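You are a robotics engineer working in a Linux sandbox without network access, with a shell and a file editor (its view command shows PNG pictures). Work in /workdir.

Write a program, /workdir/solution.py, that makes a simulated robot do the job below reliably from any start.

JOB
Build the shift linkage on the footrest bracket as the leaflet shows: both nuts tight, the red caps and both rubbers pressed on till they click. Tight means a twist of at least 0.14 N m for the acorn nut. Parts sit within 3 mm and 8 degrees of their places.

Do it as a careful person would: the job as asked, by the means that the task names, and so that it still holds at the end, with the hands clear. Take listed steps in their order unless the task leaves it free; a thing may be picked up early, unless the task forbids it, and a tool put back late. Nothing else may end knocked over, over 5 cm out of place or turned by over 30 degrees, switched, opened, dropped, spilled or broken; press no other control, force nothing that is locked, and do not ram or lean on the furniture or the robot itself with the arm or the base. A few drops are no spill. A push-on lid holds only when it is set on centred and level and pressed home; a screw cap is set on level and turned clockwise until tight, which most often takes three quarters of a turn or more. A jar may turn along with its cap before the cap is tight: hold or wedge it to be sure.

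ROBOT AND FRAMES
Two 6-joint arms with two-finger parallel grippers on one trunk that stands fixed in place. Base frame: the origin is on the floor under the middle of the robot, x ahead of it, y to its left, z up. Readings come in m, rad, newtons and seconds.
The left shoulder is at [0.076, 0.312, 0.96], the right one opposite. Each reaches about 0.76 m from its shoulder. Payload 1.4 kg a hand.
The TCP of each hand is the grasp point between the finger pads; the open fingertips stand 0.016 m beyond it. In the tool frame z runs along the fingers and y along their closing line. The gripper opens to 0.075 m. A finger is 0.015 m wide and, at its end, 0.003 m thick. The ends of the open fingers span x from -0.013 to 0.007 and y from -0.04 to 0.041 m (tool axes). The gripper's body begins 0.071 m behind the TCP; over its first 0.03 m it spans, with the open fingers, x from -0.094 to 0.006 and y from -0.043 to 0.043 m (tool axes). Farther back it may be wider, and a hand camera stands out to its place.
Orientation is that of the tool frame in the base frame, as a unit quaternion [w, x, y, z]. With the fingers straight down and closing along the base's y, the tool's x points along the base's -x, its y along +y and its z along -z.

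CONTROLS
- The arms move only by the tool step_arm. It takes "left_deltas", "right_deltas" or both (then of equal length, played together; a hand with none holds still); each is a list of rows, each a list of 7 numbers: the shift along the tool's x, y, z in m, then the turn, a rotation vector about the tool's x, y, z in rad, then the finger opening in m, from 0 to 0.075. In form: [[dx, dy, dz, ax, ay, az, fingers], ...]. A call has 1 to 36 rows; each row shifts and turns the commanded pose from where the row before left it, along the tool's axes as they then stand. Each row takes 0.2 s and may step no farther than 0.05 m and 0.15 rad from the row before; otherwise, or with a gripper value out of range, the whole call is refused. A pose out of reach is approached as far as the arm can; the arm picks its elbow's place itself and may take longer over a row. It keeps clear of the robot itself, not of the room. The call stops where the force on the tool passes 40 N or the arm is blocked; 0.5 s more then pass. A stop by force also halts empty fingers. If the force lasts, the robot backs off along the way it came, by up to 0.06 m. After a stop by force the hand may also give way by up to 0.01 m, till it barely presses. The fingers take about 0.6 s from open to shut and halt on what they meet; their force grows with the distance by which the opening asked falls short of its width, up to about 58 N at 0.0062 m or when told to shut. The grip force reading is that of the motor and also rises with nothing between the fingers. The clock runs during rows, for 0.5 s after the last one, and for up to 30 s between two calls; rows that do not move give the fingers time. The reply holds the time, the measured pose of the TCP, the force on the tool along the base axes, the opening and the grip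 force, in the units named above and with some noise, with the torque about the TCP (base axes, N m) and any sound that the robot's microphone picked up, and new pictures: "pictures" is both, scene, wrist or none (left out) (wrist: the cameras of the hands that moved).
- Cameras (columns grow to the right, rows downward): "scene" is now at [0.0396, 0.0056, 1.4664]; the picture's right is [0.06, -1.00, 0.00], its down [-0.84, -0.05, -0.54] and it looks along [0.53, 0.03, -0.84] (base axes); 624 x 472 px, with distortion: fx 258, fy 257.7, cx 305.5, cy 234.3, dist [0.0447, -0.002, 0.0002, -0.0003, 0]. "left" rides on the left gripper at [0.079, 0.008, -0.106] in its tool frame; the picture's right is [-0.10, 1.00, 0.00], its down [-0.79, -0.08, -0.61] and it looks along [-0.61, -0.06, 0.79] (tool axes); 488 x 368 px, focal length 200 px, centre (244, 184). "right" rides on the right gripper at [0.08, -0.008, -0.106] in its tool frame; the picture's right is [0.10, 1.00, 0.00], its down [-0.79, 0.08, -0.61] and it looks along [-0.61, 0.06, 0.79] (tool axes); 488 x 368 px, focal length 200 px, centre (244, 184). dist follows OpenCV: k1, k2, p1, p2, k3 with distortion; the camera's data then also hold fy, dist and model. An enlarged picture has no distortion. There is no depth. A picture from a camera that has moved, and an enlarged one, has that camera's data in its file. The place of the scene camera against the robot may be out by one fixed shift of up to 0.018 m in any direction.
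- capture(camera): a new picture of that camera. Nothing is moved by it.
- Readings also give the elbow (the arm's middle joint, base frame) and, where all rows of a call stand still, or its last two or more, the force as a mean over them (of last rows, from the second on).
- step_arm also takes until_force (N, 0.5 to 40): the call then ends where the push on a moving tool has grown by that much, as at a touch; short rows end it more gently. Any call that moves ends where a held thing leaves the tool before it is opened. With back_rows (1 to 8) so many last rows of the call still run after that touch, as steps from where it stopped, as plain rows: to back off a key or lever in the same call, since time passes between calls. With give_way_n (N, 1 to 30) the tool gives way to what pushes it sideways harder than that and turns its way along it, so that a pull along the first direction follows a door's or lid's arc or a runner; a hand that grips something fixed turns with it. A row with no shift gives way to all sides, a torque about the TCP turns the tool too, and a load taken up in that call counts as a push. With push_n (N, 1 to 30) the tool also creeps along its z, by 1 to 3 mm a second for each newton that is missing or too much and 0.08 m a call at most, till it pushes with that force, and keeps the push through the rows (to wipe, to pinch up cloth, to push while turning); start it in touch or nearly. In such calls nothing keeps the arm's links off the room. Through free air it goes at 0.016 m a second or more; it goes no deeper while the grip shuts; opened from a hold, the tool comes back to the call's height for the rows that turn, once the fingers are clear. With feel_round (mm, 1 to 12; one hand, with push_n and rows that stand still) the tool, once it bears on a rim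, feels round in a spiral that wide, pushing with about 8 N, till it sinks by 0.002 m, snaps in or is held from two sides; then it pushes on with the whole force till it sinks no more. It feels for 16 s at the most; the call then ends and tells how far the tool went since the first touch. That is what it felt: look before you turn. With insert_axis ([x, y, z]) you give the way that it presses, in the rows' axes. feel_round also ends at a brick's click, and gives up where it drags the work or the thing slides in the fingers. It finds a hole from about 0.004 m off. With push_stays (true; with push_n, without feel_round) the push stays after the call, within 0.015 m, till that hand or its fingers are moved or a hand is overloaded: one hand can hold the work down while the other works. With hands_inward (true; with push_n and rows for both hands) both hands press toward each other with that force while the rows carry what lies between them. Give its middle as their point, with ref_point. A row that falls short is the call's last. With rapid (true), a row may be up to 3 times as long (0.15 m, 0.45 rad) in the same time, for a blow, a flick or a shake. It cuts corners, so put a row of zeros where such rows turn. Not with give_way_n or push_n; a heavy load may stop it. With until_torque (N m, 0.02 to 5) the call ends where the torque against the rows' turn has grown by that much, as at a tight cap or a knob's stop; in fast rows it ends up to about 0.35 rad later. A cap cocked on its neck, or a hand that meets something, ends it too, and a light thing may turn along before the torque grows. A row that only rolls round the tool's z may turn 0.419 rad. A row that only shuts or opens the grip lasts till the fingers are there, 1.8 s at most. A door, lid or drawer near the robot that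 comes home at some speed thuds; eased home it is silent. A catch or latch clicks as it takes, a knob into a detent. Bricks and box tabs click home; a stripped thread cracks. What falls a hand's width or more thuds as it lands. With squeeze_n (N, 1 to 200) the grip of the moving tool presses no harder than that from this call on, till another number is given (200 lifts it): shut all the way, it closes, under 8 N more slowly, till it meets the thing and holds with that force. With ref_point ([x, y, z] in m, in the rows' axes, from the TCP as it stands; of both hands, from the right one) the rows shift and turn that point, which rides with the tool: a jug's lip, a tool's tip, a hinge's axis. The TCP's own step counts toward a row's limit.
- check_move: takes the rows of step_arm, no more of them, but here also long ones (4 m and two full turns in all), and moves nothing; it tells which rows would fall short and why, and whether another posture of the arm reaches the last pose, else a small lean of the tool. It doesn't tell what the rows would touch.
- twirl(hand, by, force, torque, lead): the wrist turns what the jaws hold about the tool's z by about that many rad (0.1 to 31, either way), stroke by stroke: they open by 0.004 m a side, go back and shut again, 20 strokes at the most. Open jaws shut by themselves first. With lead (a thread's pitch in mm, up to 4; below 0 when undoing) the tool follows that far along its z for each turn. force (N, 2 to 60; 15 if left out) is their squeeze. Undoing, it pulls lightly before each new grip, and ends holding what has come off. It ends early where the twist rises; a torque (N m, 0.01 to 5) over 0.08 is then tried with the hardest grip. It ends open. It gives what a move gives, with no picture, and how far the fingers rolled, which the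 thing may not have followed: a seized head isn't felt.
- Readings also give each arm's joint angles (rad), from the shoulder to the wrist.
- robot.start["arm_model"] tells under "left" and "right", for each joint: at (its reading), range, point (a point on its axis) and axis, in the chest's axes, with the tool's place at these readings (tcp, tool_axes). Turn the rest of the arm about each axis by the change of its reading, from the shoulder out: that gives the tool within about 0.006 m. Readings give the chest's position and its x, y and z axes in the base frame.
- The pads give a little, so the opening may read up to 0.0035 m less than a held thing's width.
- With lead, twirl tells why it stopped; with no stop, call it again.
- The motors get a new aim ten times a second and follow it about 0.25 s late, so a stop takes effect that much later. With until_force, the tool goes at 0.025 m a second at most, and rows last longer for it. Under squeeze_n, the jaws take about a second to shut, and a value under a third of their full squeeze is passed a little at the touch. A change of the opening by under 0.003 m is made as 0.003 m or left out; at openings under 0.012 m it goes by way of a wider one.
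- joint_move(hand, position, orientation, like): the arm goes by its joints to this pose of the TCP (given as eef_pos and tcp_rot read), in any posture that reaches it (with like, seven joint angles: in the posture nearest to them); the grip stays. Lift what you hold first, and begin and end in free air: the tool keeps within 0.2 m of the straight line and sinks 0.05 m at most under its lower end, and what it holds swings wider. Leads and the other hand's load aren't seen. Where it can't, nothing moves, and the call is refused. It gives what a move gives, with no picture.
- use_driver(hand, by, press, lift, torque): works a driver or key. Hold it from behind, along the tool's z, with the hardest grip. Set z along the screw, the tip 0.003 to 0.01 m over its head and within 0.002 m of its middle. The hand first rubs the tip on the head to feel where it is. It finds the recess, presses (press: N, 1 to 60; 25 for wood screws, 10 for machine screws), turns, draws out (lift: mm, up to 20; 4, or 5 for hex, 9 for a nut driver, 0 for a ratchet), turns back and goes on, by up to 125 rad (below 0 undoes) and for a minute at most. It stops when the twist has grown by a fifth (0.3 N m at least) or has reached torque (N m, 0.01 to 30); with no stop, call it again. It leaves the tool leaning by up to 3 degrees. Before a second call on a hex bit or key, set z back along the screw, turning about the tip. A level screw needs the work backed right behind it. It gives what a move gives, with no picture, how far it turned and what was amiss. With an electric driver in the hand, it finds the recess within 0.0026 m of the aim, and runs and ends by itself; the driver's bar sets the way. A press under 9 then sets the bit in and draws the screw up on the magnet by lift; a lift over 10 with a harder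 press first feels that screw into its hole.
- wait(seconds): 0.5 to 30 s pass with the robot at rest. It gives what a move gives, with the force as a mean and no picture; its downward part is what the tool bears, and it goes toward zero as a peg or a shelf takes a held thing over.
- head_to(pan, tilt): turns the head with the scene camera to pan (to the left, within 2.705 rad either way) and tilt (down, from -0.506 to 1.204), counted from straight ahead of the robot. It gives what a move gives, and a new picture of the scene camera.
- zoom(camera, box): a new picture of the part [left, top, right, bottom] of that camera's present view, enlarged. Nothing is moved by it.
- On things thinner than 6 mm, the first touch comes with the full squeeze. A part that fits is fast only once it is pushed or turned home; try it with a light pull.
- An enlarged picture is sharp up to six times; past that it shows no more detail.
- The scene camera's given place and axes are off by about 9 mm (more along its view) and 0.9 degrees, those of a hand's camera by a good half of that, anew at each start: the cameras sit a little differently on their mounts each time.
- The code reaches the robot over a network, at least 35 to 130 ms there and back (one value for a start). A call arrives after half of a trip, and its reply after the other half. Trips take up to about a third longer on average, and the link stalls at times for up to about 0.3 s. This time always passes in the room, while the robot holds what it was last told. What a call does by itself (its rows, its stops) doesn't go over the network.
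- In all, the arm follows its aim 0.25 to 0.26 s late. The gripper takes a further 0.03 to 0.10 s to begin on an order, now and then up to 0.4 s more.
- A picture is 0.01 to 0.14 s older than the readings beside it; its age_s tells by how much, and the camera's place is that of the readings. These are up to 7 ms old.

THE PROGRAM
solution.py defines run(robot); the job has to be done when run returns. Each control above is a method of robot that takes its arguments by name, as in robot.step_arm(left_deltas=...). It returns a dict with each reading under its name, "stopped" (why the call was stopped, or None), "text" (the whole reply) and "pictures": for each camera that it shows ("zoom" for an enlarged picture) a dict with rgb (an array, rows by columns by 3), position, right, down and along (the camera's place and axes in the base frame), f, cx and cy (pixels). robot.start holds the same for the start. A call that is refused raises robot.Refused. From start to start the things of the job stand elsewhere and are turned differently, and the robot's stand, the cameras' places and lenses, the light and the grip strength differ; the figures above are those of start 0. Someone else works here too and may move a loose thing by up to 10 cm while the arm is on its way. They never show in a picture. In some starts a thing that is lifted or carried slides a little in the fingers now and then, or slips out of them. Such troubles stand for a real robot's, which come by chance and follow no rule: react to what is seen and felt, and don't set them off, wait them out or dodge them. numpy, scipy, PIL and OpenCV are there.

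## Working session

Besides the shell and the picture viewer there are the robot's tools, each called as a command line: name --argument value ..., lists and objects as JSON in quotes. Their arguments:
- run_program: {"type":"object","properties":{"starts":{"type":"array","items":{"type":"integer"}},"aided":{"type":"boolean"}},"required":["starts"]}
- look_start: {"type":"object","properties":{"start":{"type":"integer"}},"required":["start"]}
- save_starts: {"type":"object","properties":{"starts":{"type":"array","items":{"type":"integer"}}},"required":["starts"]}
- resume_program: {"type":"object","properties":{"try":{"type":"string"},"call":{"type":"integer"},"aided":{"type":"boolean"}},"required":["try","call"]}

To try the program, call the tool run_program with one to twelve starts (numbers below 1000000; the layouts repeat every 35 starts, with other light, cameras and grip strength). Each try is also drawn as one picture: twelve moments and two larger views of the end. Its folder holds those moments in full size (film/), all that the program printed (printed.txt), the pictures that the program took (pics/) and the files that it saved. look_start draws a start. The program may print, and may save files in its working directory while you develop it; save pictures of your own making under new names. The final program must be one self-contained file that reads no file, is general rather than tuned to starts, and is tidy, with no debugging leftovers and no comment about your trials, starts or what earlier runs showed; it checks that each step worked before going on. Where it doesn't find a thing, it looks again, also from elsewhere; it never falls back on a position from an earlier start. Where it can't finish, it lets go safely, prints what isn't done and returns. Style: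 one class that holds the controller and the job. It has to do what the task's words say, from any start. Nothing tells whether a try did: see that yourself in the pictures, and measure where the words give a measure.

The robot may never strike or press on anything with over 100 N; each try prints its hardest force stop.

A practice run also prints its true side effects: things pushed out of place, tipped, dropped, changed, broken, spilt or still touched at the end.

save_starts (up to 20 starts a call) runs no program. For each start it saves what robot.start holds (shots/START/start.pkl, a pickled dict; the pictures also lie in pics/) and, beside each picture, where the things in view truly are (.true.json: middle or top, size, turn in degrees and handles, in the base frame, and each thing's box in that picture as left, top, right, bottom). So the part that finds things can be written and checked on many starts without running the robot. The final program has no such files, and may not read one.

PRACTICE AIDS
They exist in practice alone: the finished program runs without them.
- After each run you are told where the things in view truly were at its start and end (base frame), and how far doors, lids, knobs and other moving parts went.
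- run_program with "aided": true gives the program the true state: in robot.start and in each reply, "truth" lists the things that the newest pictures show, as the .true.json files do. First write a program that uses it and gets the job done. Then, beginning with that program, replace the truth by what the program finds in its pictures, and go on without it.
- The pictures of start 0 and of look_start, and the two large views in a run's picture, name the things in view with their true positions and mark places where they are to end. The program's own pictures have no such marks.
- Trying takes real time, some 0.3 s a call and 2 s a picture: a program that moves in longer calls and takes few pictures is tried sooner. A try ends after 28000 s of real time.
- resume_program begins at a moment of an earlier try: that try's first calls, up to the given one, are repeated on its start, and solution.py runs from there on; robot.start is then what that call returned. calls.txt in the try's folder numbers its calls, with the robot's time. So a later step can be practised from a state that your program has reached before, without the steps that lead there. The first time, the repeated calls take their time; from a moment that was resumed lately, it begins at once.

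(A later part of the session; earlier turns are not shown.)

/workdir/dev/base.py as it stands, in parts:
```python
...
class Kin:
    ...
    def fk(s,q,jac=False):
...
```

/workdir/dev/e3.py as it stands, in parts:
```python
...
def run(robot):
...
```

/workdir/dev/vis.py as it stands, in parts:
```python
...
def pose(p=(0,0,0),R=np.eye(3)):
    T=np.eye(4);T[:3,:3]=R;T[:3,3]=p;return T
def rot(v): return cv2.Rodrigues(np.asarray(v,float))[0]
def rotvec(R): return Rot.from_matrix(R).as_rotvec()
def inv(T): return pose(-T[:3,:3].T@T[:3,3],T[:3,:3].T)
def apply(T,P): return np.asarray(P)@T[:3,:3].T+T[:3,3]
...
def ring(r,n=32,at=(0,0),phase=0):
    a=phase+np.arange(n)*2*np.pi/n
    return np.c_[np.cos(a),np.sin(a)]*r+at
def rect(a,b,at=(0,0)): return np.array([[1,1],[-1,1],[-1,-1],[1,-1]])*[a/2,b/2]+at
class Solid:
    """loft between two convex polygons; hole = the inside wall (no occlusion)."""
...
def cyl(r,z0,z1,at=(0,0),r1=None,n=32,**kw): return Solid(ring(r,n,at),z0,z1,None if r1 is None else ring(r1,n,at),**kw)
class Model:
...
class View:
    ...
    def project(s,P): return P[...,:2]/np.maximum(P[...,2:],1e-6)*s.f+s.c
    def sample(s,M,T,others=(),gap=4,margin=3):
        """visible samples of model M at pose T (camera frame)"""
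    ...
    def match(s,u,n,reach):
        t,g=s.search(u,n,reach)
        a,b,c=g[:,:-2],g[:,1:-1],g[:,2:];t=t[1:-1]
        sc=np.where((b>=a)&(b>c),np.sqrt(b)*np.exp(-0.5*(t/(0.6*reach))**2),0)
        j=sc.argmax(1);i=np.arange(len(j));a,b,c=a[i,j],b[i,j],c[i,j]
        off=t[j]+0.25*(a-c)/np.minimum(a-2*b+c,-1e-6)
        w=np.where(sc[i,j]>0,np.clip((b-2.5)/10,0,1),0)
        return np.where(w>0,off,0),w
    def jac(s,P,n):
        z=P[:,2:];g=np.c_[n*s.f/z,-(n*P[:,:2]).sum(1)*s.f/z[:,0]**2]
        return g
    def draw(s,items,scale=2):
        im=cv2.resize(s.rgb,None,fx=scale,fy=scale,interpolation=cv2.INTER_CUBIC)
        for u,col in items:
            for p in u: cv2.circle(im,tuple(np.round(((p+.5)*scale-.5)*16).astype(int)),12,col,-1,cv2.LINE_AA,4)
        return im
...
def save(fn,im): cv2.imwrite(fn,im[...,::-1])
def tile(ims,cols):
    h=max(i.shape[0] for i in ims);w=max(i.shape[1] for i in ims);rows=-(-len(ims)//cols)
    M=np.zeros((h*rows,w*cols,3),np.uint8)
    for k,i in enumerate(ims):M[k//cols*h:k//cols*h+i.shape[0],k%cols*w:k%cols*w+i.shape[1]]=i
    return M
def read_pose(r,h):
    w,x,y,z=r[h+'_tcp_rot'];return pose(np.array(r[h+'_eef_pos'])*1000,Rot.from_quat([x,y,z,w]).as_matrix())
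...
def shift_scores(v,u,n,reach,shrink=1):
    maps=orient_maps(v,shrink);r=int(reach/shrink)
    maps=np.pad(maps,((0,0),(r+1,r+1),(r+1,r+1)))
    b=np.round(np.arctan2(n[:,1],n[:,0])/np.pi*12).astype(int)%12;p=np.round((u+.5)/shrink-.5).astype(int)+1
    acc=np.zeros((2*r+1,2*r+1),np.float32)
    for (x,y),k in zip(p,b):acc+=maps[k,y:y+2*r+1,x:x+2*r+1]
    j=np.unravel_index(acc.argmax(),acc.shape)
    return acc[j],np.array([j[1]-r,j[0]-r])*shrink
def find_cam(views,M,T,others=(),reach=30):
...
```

View /workdir/tmp/a.png

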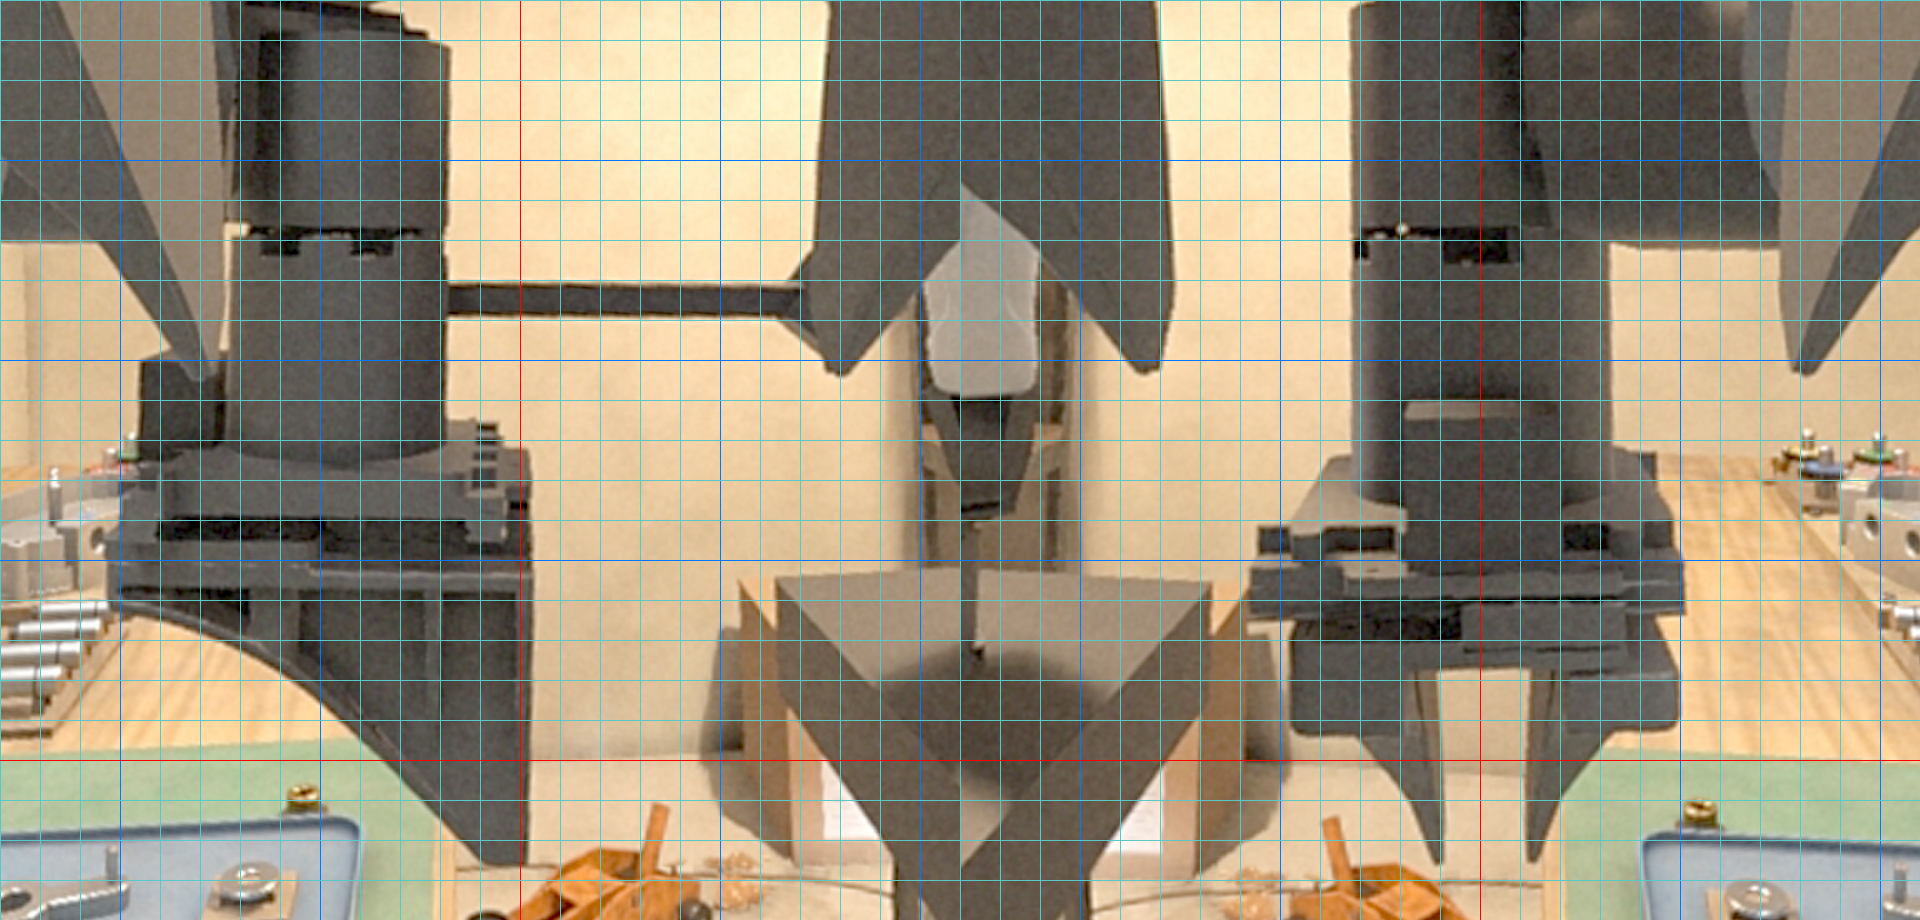

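View /workdir/tmp/b.png

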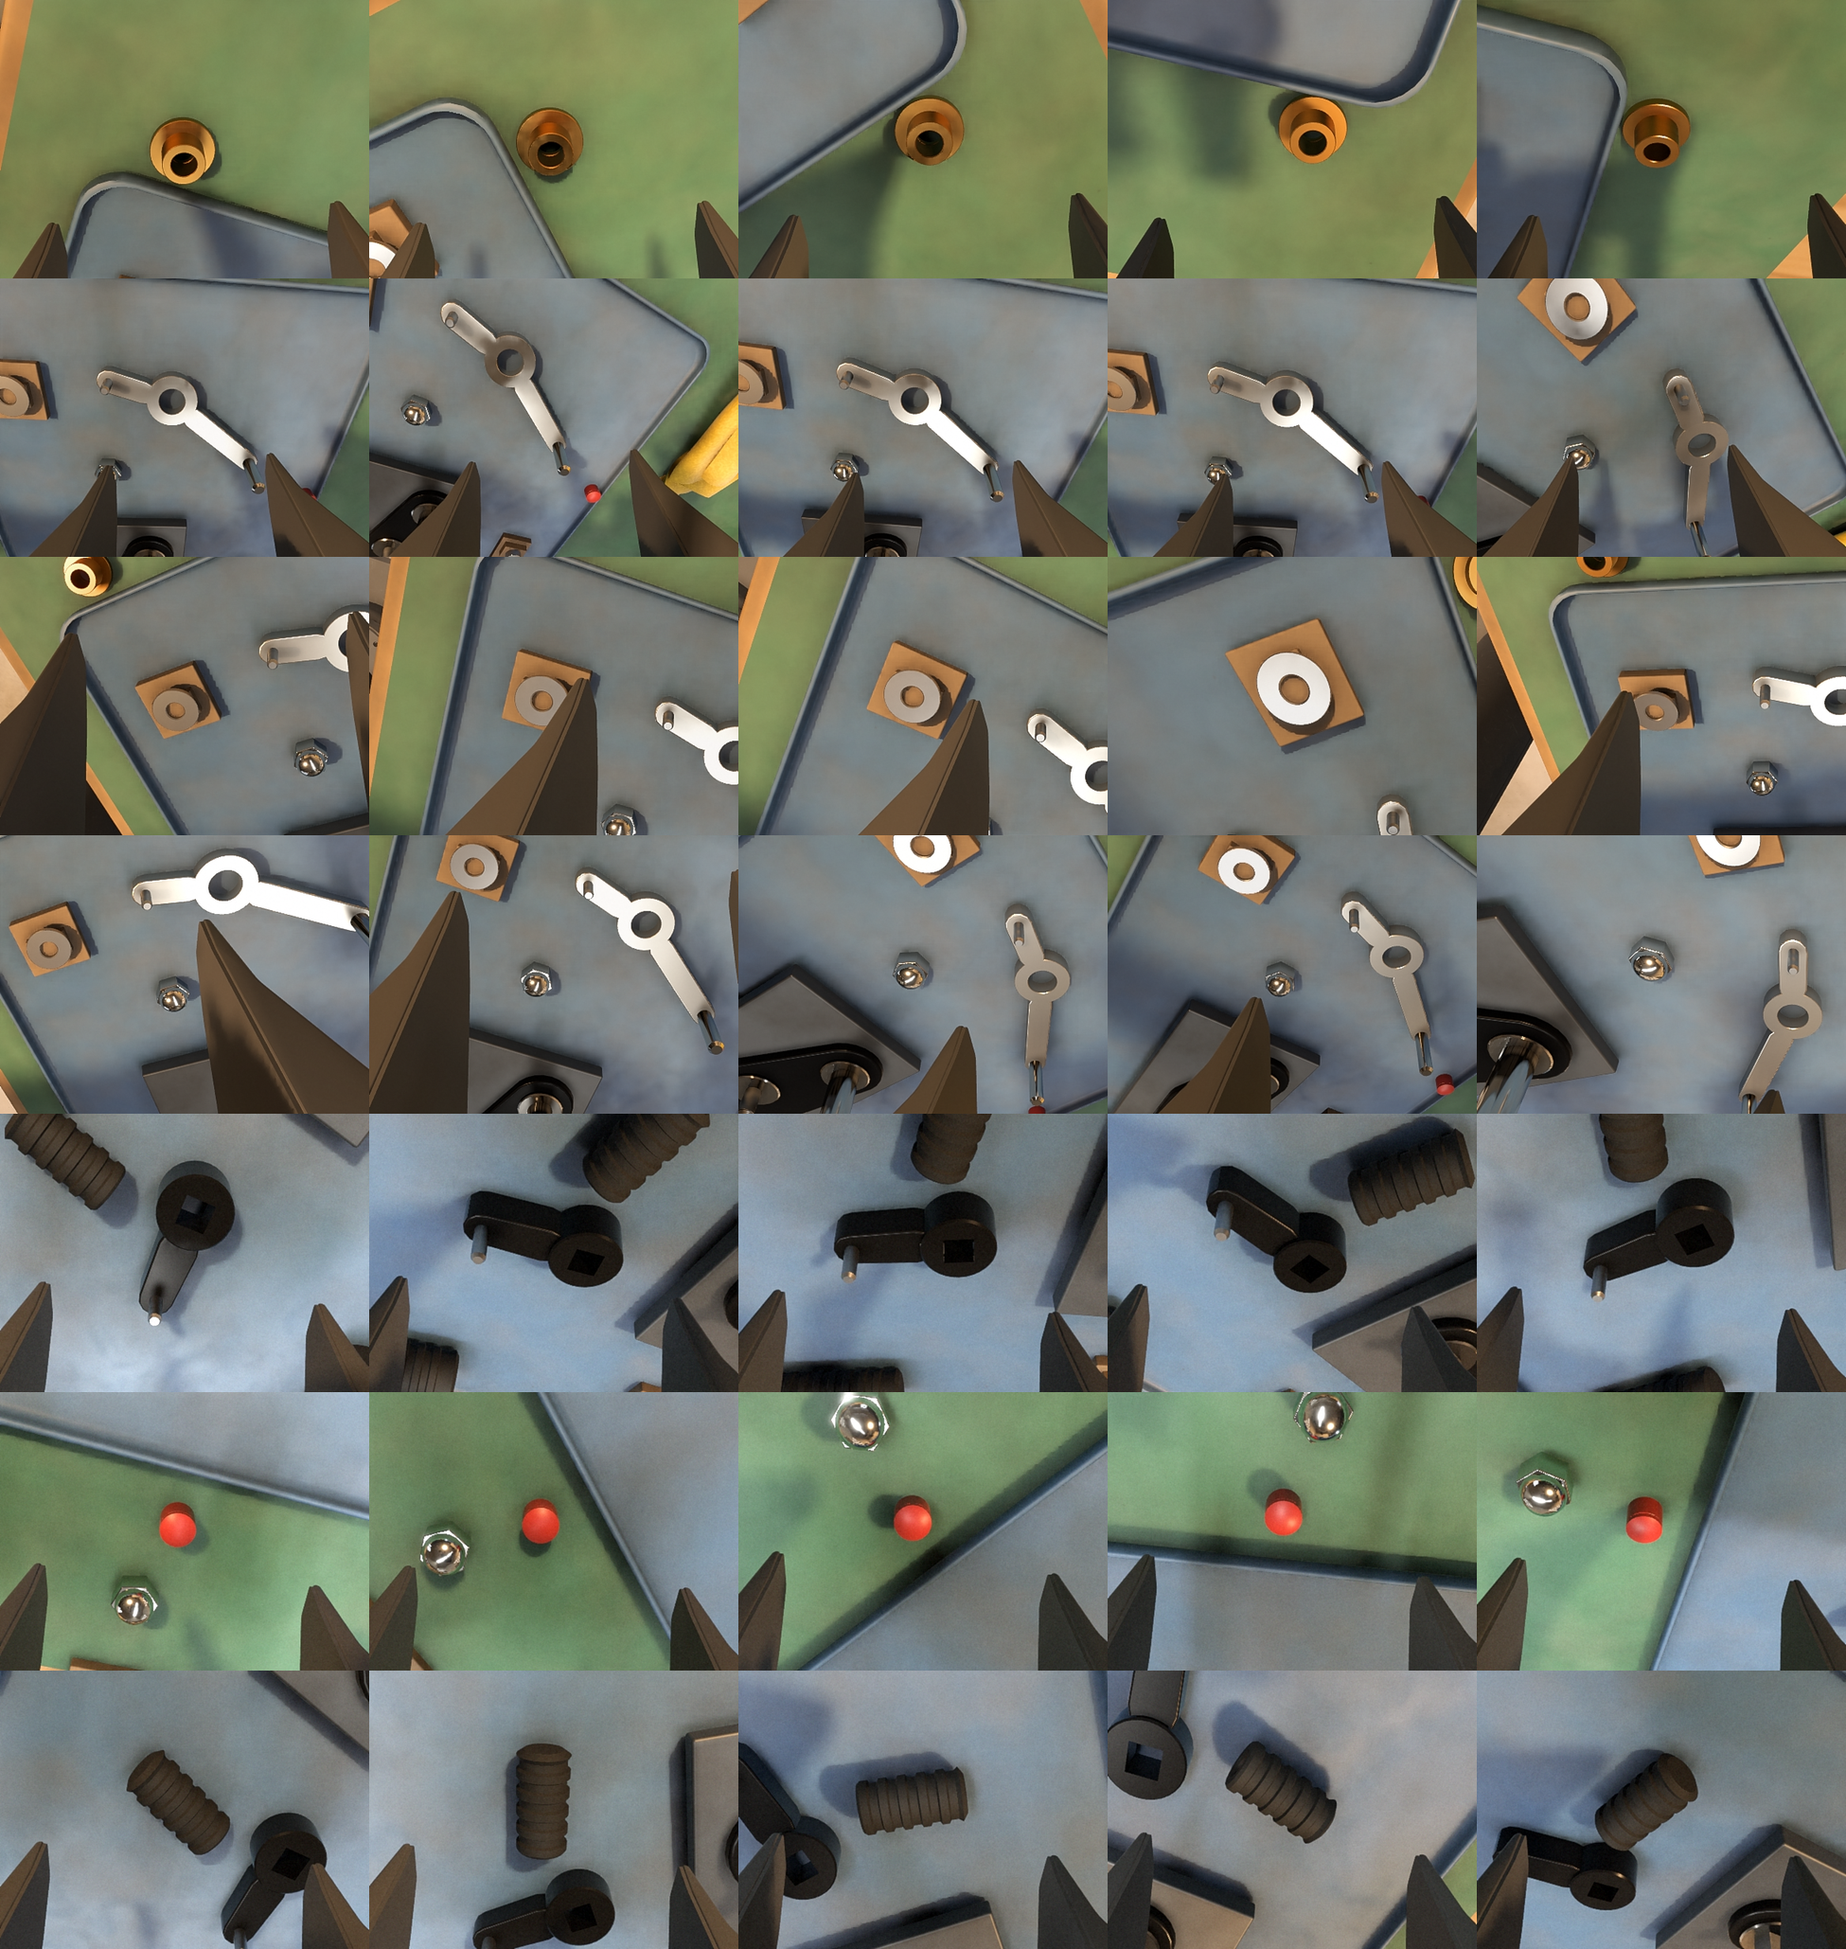

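```bash
cd /workdir/dev; cat > m6.py <<'E'
from vis import *
log=pickle.load(open('../runs/005_start0/log.pkl','rb'))
Z=[e for e in log if e[0]=='zoom']
ims=[]
for i in (15,17,18,20,22,23):
    e=Z[i];v=View(e[2]['pictures']['zoom']);h=e[1]['camera'];w=e[4][h+'_width']*1000;print(w,v.f,v.c)
    X=inv(read_pose(e[4],h))@v.T;X[:3,3]=[79.5,7.8 if h=='left' else -7.8,-106.2]
    print(X[:3,:3].round(4))
    v.rgb=(255*(v.rgb/255)**.6).astype(np.uint8)
    P=np.array([[6,s*w/2,z] for s in(-1,1) for z in range(16,-60,-10)])
    ims.append(v.draw([(v.project(apply(inv(X),P)),(255,0,0))],1.33))
save('../tmp/a.png',tile(ims,3))
E
python3 m6.py
```

```text
50.0 500.9 [243.5  93.5]
[[-9.760e-02 -7.873e-01 -6.088e-01]
 [ 9.952e-01 -7.700e-02 -6.000e-02]
 [ 4.000e-04 -6.117e-01  7.911e-01]]
15.100000000000001 500.9 [243.5  93.5]
[[-9.590e-02 -7.875e-01 -6.089e-01]
 [ 9.954e-01 -7.570e-02 -5.900e-02]
 [ 4.000e-04 -6.117e-01  7.911e-01]]
0.0 500.9 [243.5  93.5]
[[-9.660e-02 -7.874e-01 -6.088e-01]
 [ 9.953e-01 -7.620e-02 -5.940e-02]
 [ 4.000e-04 -6.117e-01  7.911e-01]]
50.0 500.9 [243.5  93.5]
[[ 0.0985 -0.7869 -0.6092]
 [ 0.9951  0.0787  0.0592]
 [ 0.0014 -0.6121  0.7908]]
15.100000000000001 500.9 [243.5  93.5]
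[[ 9.800e-02 -7.867e-01 -6.095e-01]
 [ 9.952e-01  7.730e-02  6.030e-02]
 [-3.000e-04 -6.125e-01  7.905e-01]]
0.0 500.9 [243.5  93.5]
[[ 9.810e-02 -7.866e-01 -6.096e-01]
 [ 9.952e-01  7.740e-02  6.030e-02]
 [-2.000e-04 -6.125e-01  7.904e-01]]
```

View /workdir/tmp/a.png

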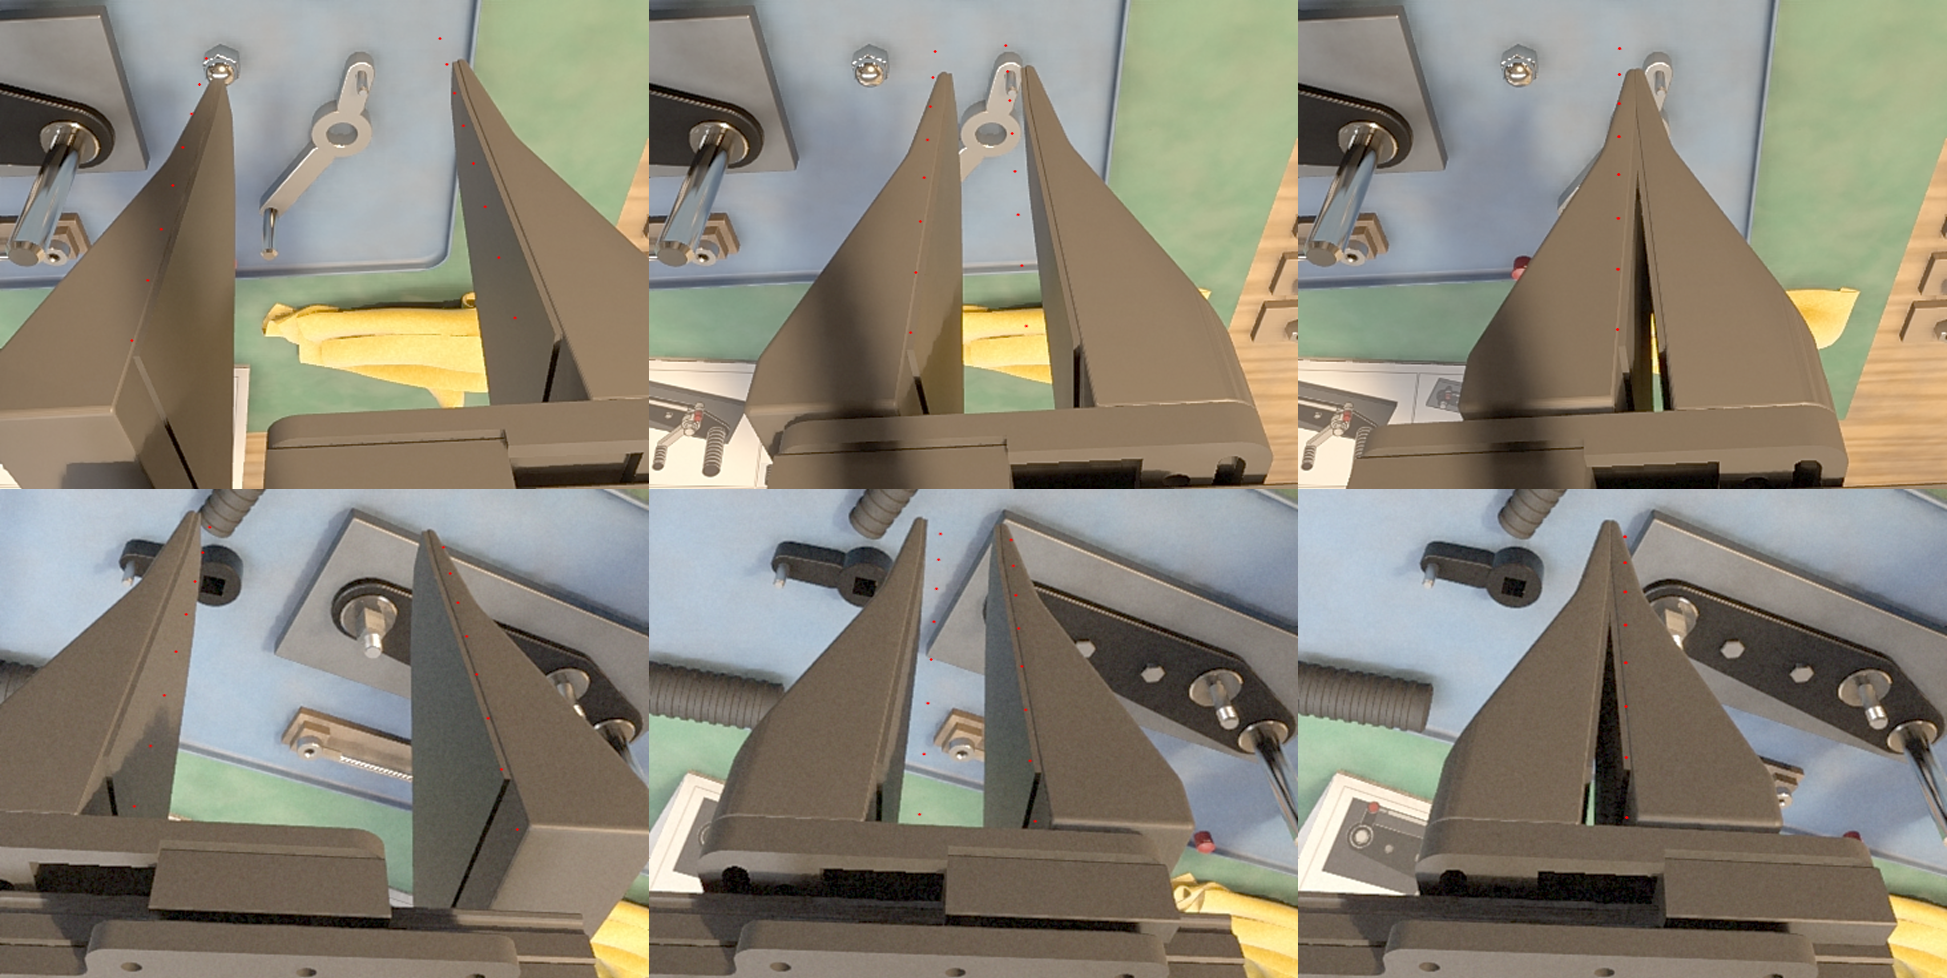

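```bash
cd /workdir/dev; cat >> vis.py <<'E'
def bundle2(build,p,obs,free,iters=8,reach=3,log=True,lam=0.3):
    """build(p)->dict name->solids. obs: dict(T, items=[(view,name,Tlocal,others)], prior=(T0,sig_t,sig_r) optional)"""
    p=dict(p)
    for it in range(iters):
        Ms={k:Model(v) for k,v in build(p).items()};dP={k:[] for k in Ms}
        for k in free:
            for nm,v in build({**p,k:p[k]+0.02}).items():dP[nm].append((Model(v,like=Ms[nm]).P-Ms[nm].P)/0.02)
        dP={k:np.array(v) for k,v in dP.items()};n=len(free);H=np.eye(n)*lam;b=np.zeros(n);back=[];rs=[]
        rc=reach*(2 if it<iters//3 else 1)
        for o in obs:
            T=o['T'];A=np.diag([1e-3]*3+[10]*3);B=np.zeros((6,n));a=np.zeros(6)
            if 'prior' in o:
                T0,st,sr=o['prior'];A=np.diag([st**-2.]*3+[sr**-2.]*3);a=A@np.r_[T0[:3,3]-T[:3,3],rotvec(T0[:3,:3]@T[:3,:3].T)]
            for v,nm,L,oth in o['items']:
                M=Ms[nm];TL=T@L
                k,u,nn=v.sample(M,TL,oth(T,Ms) if callable(oth) else oth,gap=3)
                if len(k)<5:continue
                r,w=v.match(u,nn,rc);P=apply(TL,M.P[k]);g=v.jac(P,nn)
                J=np.c_[g,np.cross(P-T[:3,3],g)];K=np.einsum('pij,ij->ip',dP[nm][:,k],g@TL[:3,:3]) if n else np.zeros((len(k),0))
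                W=w/(1+(r/(0.3*rc))**2)**2
                A+=J.T@(J*W[:,None]);B+=J.T@(K*W[:,None]);a+=J.T@(W*r);H+=K.T@(K*W[:,None]);b+=K.T@(W*r);rs.append(r[w>.3])
            Ai=np.linalg.inv(A);H-=B.T@Ai@B;b-=B.T@Ai@a;back.append((Ai,B,a))
        d=np.linalg.solve(H,b)*1.2
        for k,x in zip(free,d):p[k]+=x
        for o,(Ai,B,a) in zip(obs,back):
            e=Ai@(a-B@d);T=o['T'];o['T']=pose(T[:3,3]+e[:3],rot(e[3:])@T[:3,:3])
        if log and (it%3==2):print(it,'med',np.median(np.abs(np.concatenate(rs))).round(3),np.abs(d).max().round(2) if n else '',flush=True)
    return p
def show(o,Ms,idx=None,scale=2):
    out=[]
    vs=[]
    for it in o['items']:
        if not any(it[0] is v for v in vs):vs.append(it[0])
    for v in (vs if idx is None else [vs[i] for i in idx]):
        out.append(v.draw([(v.sample(Ms[nm],o['T']@L,oth(o['T'],Ms) if callable(oth) else oth)[1],(0,255,0)) for vv,nm,L,oth in o['items'] if vv is v],scale))
    return out
E
cat > f1.py <<'E'
from vis import *
np.set_printoptions(suppress=True,precision=2,linewidth=200)
ZS=[16,14,4,-8,-14,-22,-34,-44,-52]
FP={}
for i,(xf,xb,yi,yo) in enumerate([(6,-4,0,1.8),(6,-6,0,2.8),(6,-15,0,4.6),(6,-27,.2,7),(6,-33,.4,9),(6,-42,.7,13),(6,-60,1.2,19),(6,-80,1.7,24),(6,-94,2,26)]):
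    FP.update({f'xf{i}':xf,f'xb{i}':xb,f'yi{i}':yi,f'yo{i}':yo})
def fingers(p):
    out={}
    for s in(1,-1):
        L=[]
        for i in range(len(ZS)):
            P=np.array([[p[f'xf{i}'],p[f'yo{i}']],[p[f'xb{i}'],p[f'yo{i}']],[p[f'xb{i}'],p[f'yi{i}']],[p[f'xf{i}'],p[f'yi{i}']]])
            L.append(P if s>0 else (P*[1,-1])[::-1])
        out[s]=[Solid(L[i+1],ZS[i+1],ZS[i],L[i],rims=(0,i==0)) for i in range(len(ZS)-2)]
    return out
def mount(r,h,v):
    X=inv(read_pose(r,h))@v.T;X[:3,3]=[79.5,7.8 if h=='left' else -7.8,-106.2];return X
def items(v,w):
    return [(v,s,pose([0,s*w/2,0]),()) for s in(1,-1)]
if __name__=='__main__':
    log=pickle.load(open('../runs/005_start0/log.pkl','rb'))
    Z=[e for e in log if e[0]=='zoom']
    obs=[]
    Ms={k:Model(v) for k,v in fingers(FP).items()}
    def init(o):
        best=(-1e9,None)
        for dz in(-8,-4,0,4,8):
            v=o['items'][0][0];T=pose([0,0,dz])@o['T'];U=[];N=[]
            for vv,nm,L,_ in o['items'][:2]:
                k,u,n=v.sample(Ms[nm],T@L);U.append(u);N.append(n)
            sc,d=shift_scores(v,np.vstack(U),np.vstack(N),v.f*0.11);sc/=len(np.vstack(U))**.5
            if sc>best[0]:best=(sc,pose([*(d*120/v.f),0])@T)
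        o['T']=best[1]
    for h,idx in(('left',(15,14,16,17)),('right',(20,19,21,22))):
        it=[]
        for i in idx:
            e=Z[i];v=View(e[2]['pictures']['zoom']);it+=items(v,e[4][h+'_width']*1000)
        T=inv(mount(e[4],h,v));obs.append(dict(T=T,items=it,prior=(T,4,.01),h=h));init(obs[-1])
    for s in range(1,20):
        r=pickle.load(open(f'../shots/{s}/start.pkl','rb'))
        for h in('left','right'):
            v=View(r['pictures'][h]);T=inv(mount(r,h,v));obs.append(dict(T=T,items=items(v,r[h+'_width']*1000),prior=(T,4,.01),h=h));init(obs[-1])
    free=[k for k in FP if k not in('yi0',) and not k.startswith('xf') and k[-1]!='8']
    p=bundle2(fingers,FP,obs,free,iters=18,reach=3,lam=1)
    for i,z in enumerate(ZS):print(z,[round(float(p[k+str(i)]),2) for k in('xf','xb','yi','yo')])
    E=np.array([np.r_[inv(o['T'])[:3,3]-inv(o['prior'][0])[:3,3],np.degrees(rotvec(o['prior'][0][:3,:3]@o['T'][:3,:3].T))] for o in obs])
    print(E[:8]);print(E[::2].mean(0),E[1::2].mean(0),E.std(0))
    Ms={k:Model(v) for k,v in fingers(p).items()}
    pickle.dump((p,[o['T'] for o in obs]),open('../tmp/fing.pkl','wb'))
    save('../tmp/a.png',tile(show(obs[0],Ms,[0,3],1.9)+show(obs[1],Ms,[1],1.9)+show(obs[4],Ms,[0],1.9),2))
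E
time python3 f1.py
```

```text
2 med 0.237 1.75
5 med 0.161 2.74
8 med 0.144 2.08
11 med 0.138 1.63
14 med 0.136 0.23
17 med 0.136 0.07
16 [6.0, -4.74, 0.0, 2.37]
14 [6.0, -6.67, -0.02, 3.05]
4 [6.0, -16.16, 0.01, 4.84]
-8 [6.0, -26.8, 0.63, 6.91]
-14 [6.0, -32.2, 1.02, 8.7]
-22 [6.0, -39.6, 1.52, 12.11]
-34 [6.0, -50.12, 2.24, 17.15]
-44 [6.0, -60.28, 2.86, 21.34]
-52 [6.0, -94.0, 2.0, 26.0]
[[ 5.92 -3.18 -0.53 -0.06  0.16 -0.29]
 [ 3.1   1.68 -8.09 -0.76  0.42  0.43]
 [-3.78  3.17 -0.49  0.56  0.19  0.01]
 [-5.28 -2.56  3.63  0.3   0.26 -0.21]
 [ 3.18  0.25  5.57  0.21  0.04 -0.09]
 [ 3.94 -3.77  3.09  0.34  0.24 -0.26]
 [-4.55  1.65  9.19  0.3  -0.25 -0.16]
 [ 3.23 -2.45  0.1   0.27 -0.12 -0.12]]
[ 0.01  0.18  1.12  0.23 -0.05  0.01] [ 0.04 -0.25 -0.89  0.08  0.03 -0.05] [3.33 3.13 3.96 0.27 0.34 0.3 ]
real	0m9.936s
user	0m9.617s
sys	0m0.489s
```

View /workdir/tmp/a.png

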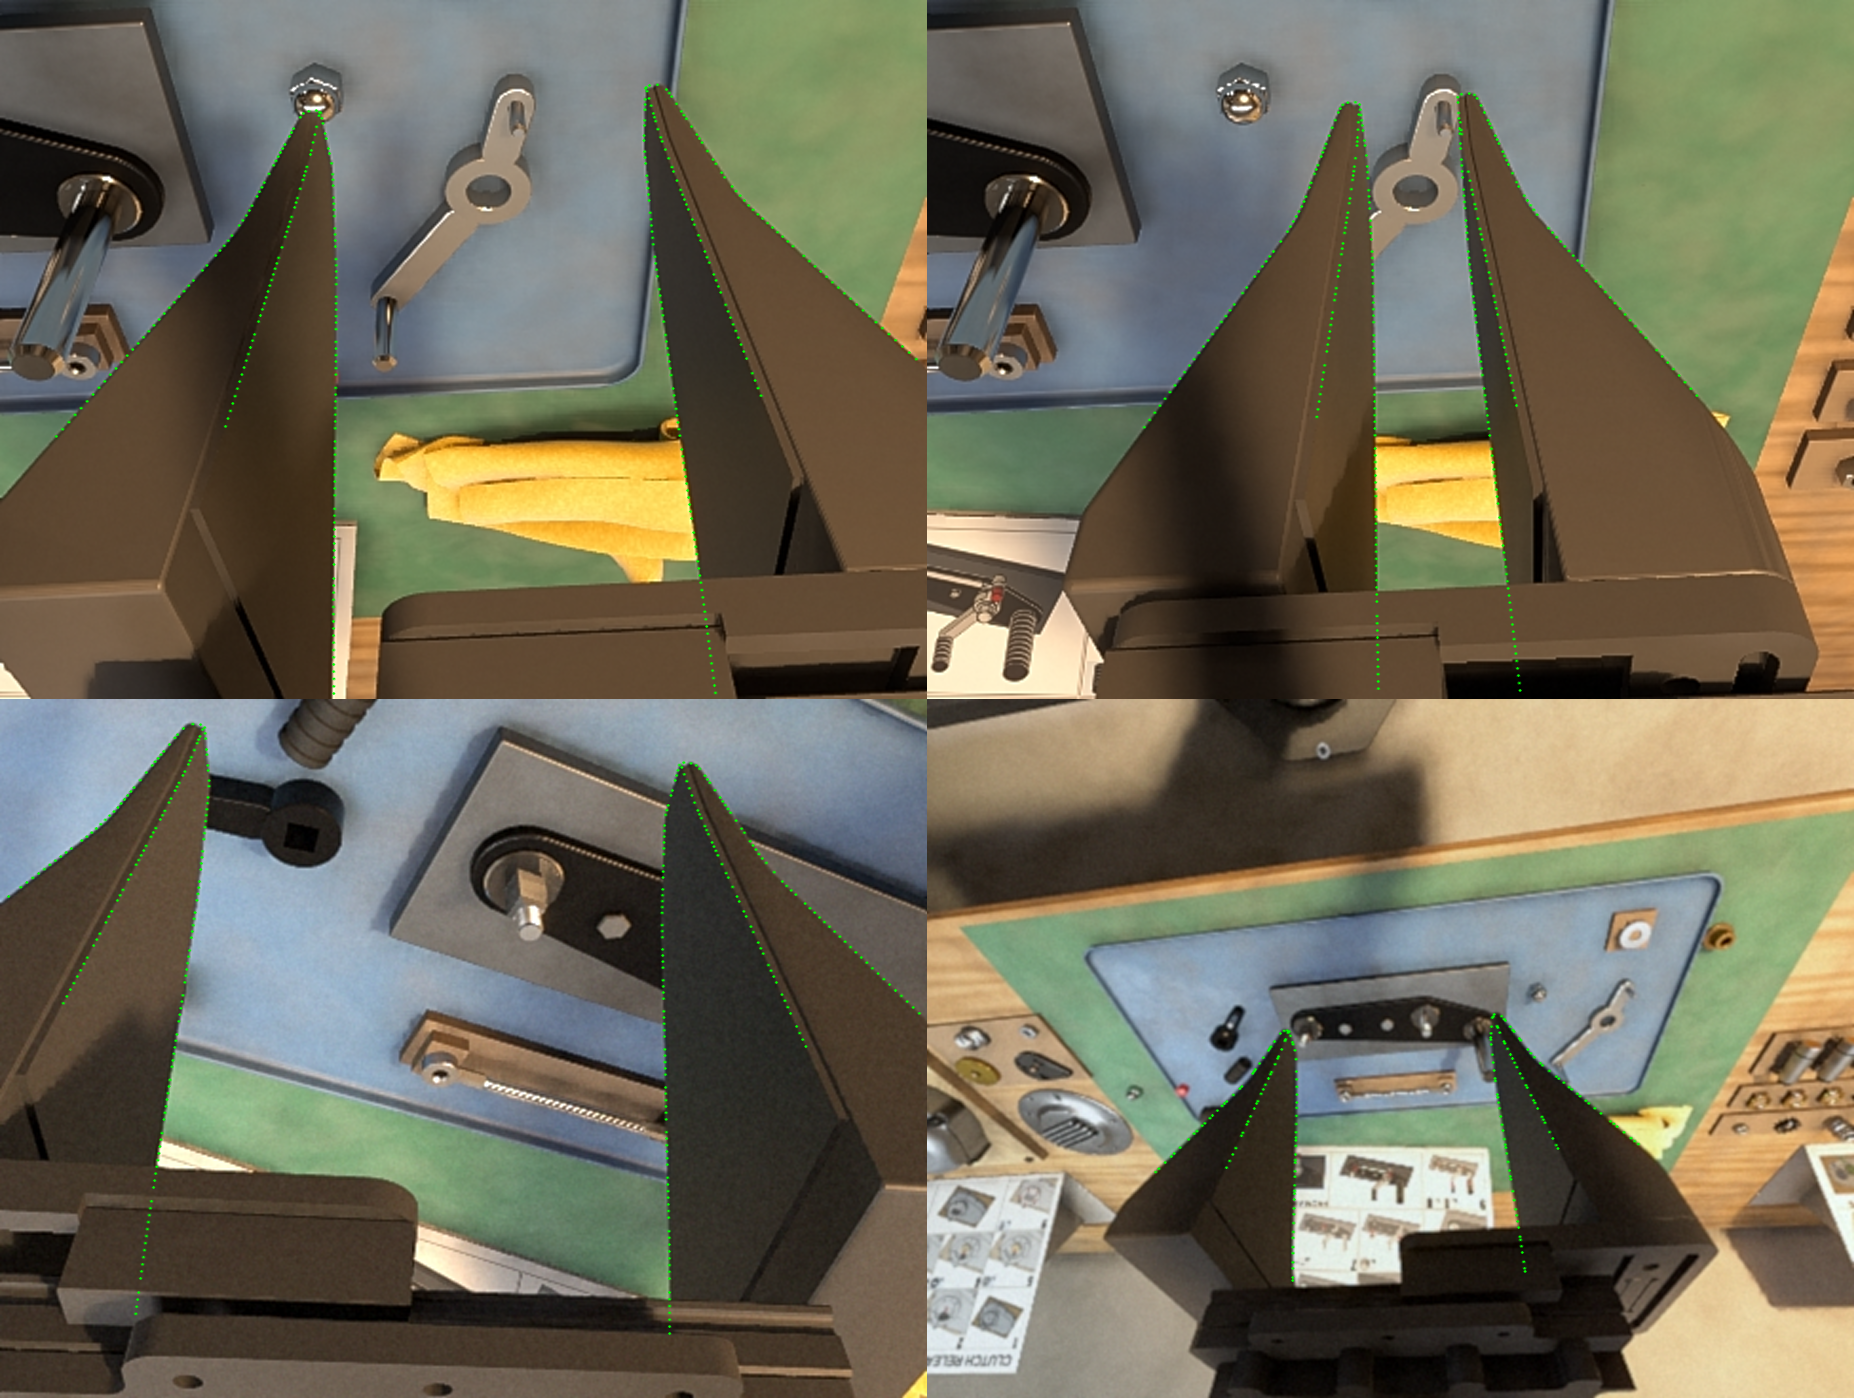

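```bash
cd /workdir/dev; cat > s1.py <<'E'
from vis import *
from base import Kin
import f1
np.set_printoptions(suppress=True,precision=2,linewidth=200)
def arc(r,at,a0,a1,n=10):
    a=np.radians(np.linspace(a0,a1,n));return np.c_[np.cos(a),np.sin(a)]*r+at
def Rz(a): return rot([0,0,np.radians(a)])
def bar(L,w,ang,z0,z1,start=0):
    P=np.vstack([[[start,-w]],arc(w,(L,0),-90,90,9),[[start,w]]]);return Solid(P,z0,z1,T=pose(R=Rz(ang)))
SP=dict(pa=110,pb=270,zp=10,zb=16,rw=16,zw=20,rb=7,zbo=22,rs=5,zs=48,rst=4,zst=49,sq=12,zq=37,zs2=49,rg=8.8,zg=102,zgt=105,rgt=7,re=21.2,re2=23.3,kx=-28,ky=44,rrx=120,rry=-10,rra=35,rrb=170,zr=6,
 wx=-75,wy=255,wa=40,wz=5,tx=25,ta=300,tb=660,tr=15,tw=2.5,tz=8,tzb=-4,mx0=-165,mx1=290,my0=-420,my1=420,b1x=0,b1y=-5,b2y=-55)
def rrect(a,b,r,at):
    return np.vstack([arc(r,(at[0]+sx*(a/2-r),at[1]+sy*(b/2-r)),k*90,k*90+90,6) for k,(sx,sy) in enumerate(((1,1),(-1,1),(-1,-1),(1,-1)))])
def station(p):
    g=type('P',(),p);piv=(-5,40);sq=(-5,-100);pg=(20,100)
    black=np.vstack([arc(g.re,sq,181,354),arc(g.re2,pg,-6,148),[[g.kx,g.ky]]])
    return [Solid(rect(g.pa,g.pb),0,g.zp),Solid(black,g.zp,g.zb),
     *[cyl(g.rw,g.zb,g.zw,a,rims=(0,1)) for a in(piv,sq,pg)],
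     Solid(ring(g.rb,6,(g.b1x,g.b1y)),g.zb,g.zbo,rims=(0,1),sides=False),Solid(ring(g.rb,6,(g.b1x,g.b2y)),g.zb,g.zbo,rims=(0,1),sides=False),
     cyl(g.rs,g.zw,g.zs,piv,rims=(0,0)),cyl(g.rs,g.zs,g.zst,piv,g.rst,rims=(0,1)),
     Solid(rect(g.sq,g.sq,sq),g.zw,g.zq,rims=(0,1)),cyl(g.rs,g.zq,g.zs2-1,sq,rims=(0,0)),cyl(g.rs,g.zs2-1,g.zs2,sq,g.rst,rims=(0,1)),
     cyl(g.rg,g.zw,g.zg,pg,rims=(0,1)),cyl(g.rg,g.zg,g.zgt,pg,g.rgt,rims=(0,1)),
     Solid(rect(g.rra,g.rrb,(g.rrx,g.rry)),0,g.zr),Solid(rect(g.wa,g.wa,(g.wx,g.wy)),0,g.wz),
     Solid(rrect(g.ta,g.tb,g.tr,(g.tx,0)),0,g.tz,hole=True,rims=(0,1)),
     Solid(rrect(g.ta-2*g.tw,g.tb-2*g.tw,g.tr-g.tw,(g.tx,0)),0,g.tz,hole=True,rims=(0,1))]
PP=dict(bu_rf=14,bu_hf=3,bu_rs=9,bu_h=16,bu_ri=5.5,wa_r=14,wa_ri=5.5,wa_h=3,
 le_r=16,le_ri=9.3,le_h=12,le_w=8,le_w2=8,le_L=45,le_L2=81,le_a=-23,le_rp=3,le_hp=29,le_rt=5,le_ht=48,le_hb=12,
 ar_r=16,ar_h=18,ar_w=8,ar_L=45,ar_hb=15,ar_rp=3,ar_hp=33,ar_sq=12.6,
 nu_r=10.9,nu_h=10,nu_rd=8.5,nu_z=10.5,ca_r=7.5,ca_h=13,ca_ht=14.3,to_r=11,to_h=42,to_ht=43,pe_r=17,pe_h=85,pe_ht=87,
 ro_r=9,ro_ri=3.5,ro_h=8,ro_w=3.5,ro_L=70)
def parts(p):
    g=type('P',(),p);toe=g.le_L2*Rz(g.le_a)[:2,0]
    dome=[cyl(g.nu_rd*np.cos(a),g.nu_z+g.nu_rd*np.sin(a),g.nu_z+g.nu_rd*np.sin(a+.38),r1=g.nu_rd*np.cos(a+.38),rims=(0,0),n=24) for a in(0,.38,.76,1.14)]
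    return dict(bushing=[cyl(g.bu_rf,0,g.bu_hf),cyl(g.bu_rs,g.bu_hf,g.bu_h),cyl(g.bu_ri,0,g.bu_h,hole=True)],
     washer=[cyl(g.wa_r,0,g.wa_h),cyl(g.wa_ri,0,g.wa_h,hole=True)],
     lever=[cyl(g.le_r,0,g.le_h),cyl(g.le_ri,0,g.le_h,hole=True),bar(g.le_L,g.le_w,180,0,g.le_hb,12),bar(g.le_L2,g.le_w2,g.le_a,0,g.le_hb,12),cyl(g.le_rp,g.le_hb,g.le_hp,(-g.le_L,0),n=16,rims=(0,1)),cyl(g.le_rt,g.le_hb,g.le_ht-2,toe,n=16,rims=(0,0)),cyl(g.le_rt,g.le_ht-2,g.le_ht,toe,g.le_rt-1.5,n=16,rims=(0,1))],
     arm=[cyl(g.ar_r,0,g.ar_h),Solid(rect(g.ar_sq,g.ar_sq),0,g.ar_h,hole=True),bar(g.ar_L,g.ar_w,180,0,g.ar_hb,12),cyl(g.ar_rp,g.ar_hb,g.ar_hp,(-g.ar_L,0),n=16,rims=(0,1))],
     nut=[Solid(ring(g.nu_r,6),0,g.nu_h),*dome],
     cap=[cyl(g.ca_r,0,g.ca_h)],
     toe=[cyl(g.to_r,0,g.to_h)],peg=[cyl(g.pe_r,0,g.pe_h)],
     rod=[*[x for s in(1,-1) for x in(cyl(g.ro_r,0,g.ro_h,(0,s*g.ro_L)),cyl(g.ro_ri,0,g.ro_h,(0,s*g.ro_L),hole=True))],cyl(g.ro_w,-62,62,T=pose([0,0,4],rot([np.pi/2,0,0])),n=16,rims=(0,0))])
CEN=dict(bushing=(0,0,8),washer=(0,0,1.5),lever=(15,-12,24),arm=(-18.5,0,16.5),nut=(0,0,9.5),cap=(0,0,7.2),rod=(0,0,4))
def from_truth(n,c,yaw):
    R=Rz(yaw+90);return pose(np.array(c)*1000-[515,80,744]-R@CEN[n],R)
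PL=dict(bushing=from_truth('bushing',[.426,.427,.748],52),lever=from_truth('lever',[.562,.321,.768],-105),washer=from_truth('washer',[.44,.335,.7595],-90),arm=from_truth('arm',[.533,-.126,.7605],9),
 rod=from_truth('rod',[.635,.07,.764],-90),nut=from_truth('nut',[.5,.27,.7535],-90),cap=from_truth('cap',[.502,-.274,.7472],4))
POS={f'{n}_{a}':0. for n in PL for a in 'XYZA'}
def placed(n,p): return pose([p[n+'_X'],p[n+'_Y'],p[n+'_Z']])@PL[n]@pose(R=Rz(p[n+'_A']))
def moved(s,T):
    import copy;s=copy.copy(s);R=T[:3,:3];E=s.edges
    s.edges=np.c_[apply(T,E[:,:3]),apply(T,E[:,3:6]),E[:,6:9]@R.T,E[:,9:12]@R.T,E[:,12]];s.verts=apply(T,s.verts);s.c=apply(T,s.c);s.N=s.N@R.T;s.d=s.d+s.N@T[:3,3];return s
def scene(p):
    P=parts(p);return dict(all=station(p)+[moved(s,placed(n,p)) for n in PL for s in P[n]])
fp,FT=pickle.load(open('../tmp/fing.pkl','rb'));FM={k:Model(v) for k,v in f1.fingers(fp).items()}
BODY=Model([Solid(rect(100,130,(-44,0)),-200,-53)])
def hand_occ(Tc,w): return [(FM[s],Tc@pose([0,s*w/2,0]),-0.7) for s in(1,-1)]+[(BODY,Tc,0)]
CAL=dict(left=([0.38,-1.77,3.35,-3.11,0.99,3.33],[-5.24,-6.98,-4.29],[-0.65,0.05,-0.02]),right=([0.03,0.37,1.28,-1.52,-0.34,-2.32],[1.46,2.18,-10.37],[-1.11,0.62,0.31]))
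def load(run):
    log=pickle.load(open(f'../runs/{run}/log.pkl','rb'));st=log[0][2];obs=[]
    K={h:Kin(st['arm_model'][h],np.array(st['chest position'])) for h in('left','right')}
    for i,e in enumerate(log):
        if e[0]=='zoom' and (run[:3]=='004' or 'X' in e[4]):
            h=e[1]['camera'];vs=[View(log[i-1][2]['pictures'][h]),View(e[2]['pictures']['zoom'])]
            q=np.array(e[4][h+'_joint angles'])[[0,1,3,4,5,6]];F=K[h].fk(q+np.radians(CAL[h][0]));F[:3,3]*=1000
            C=F@f1.mount(e[4],h,vs[0])@pose(CAL[h][1],rot(np.radians(CAL[h][2])))
            occ=hand_occ(FT[h=='right'],75)
            obs.append(dict(items=[(v,'all',np.eye(4),occ) for v in vs],T=inv(C)@pose([515,80,744]),h=h,r=e[4],occ=occ))
    return obs
if __name__=='__main__':
    obs=load('005_start0');p={**SP,**PP,**POS};Ms={k:Model(v) for k,v in scene(p).items()}
    for o in obs:
        o['T'],sc=find_cam([i[0] for i in o['items']],Ms['all'],o['T'],o['occ'],reach=6);print(round(float(sc),2),end=' ')
    save('../tmp/a.png',tile([show(obs[i],Ms,[1],1.3)[0] for i in(4,6,9,13,17,21,25,30,12)],3))
E
time python3 s1.py
```

```text
0.76 0.57 0.73 0.39 0.54 0.59 0.21 0.58 0.53 0.16 0.66 0.63 0.63 0.59 0.64 0.55 0.61 0.58 0.59 0.58 0.48 0.65 0.62 0.61 0.6 0.73 0.49 0.5 0.65 0.72 0.69 0.68 0.55 0.43 0.55 
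real	0m44.369s
user	0m44.523s
sys	0m0.412s
```

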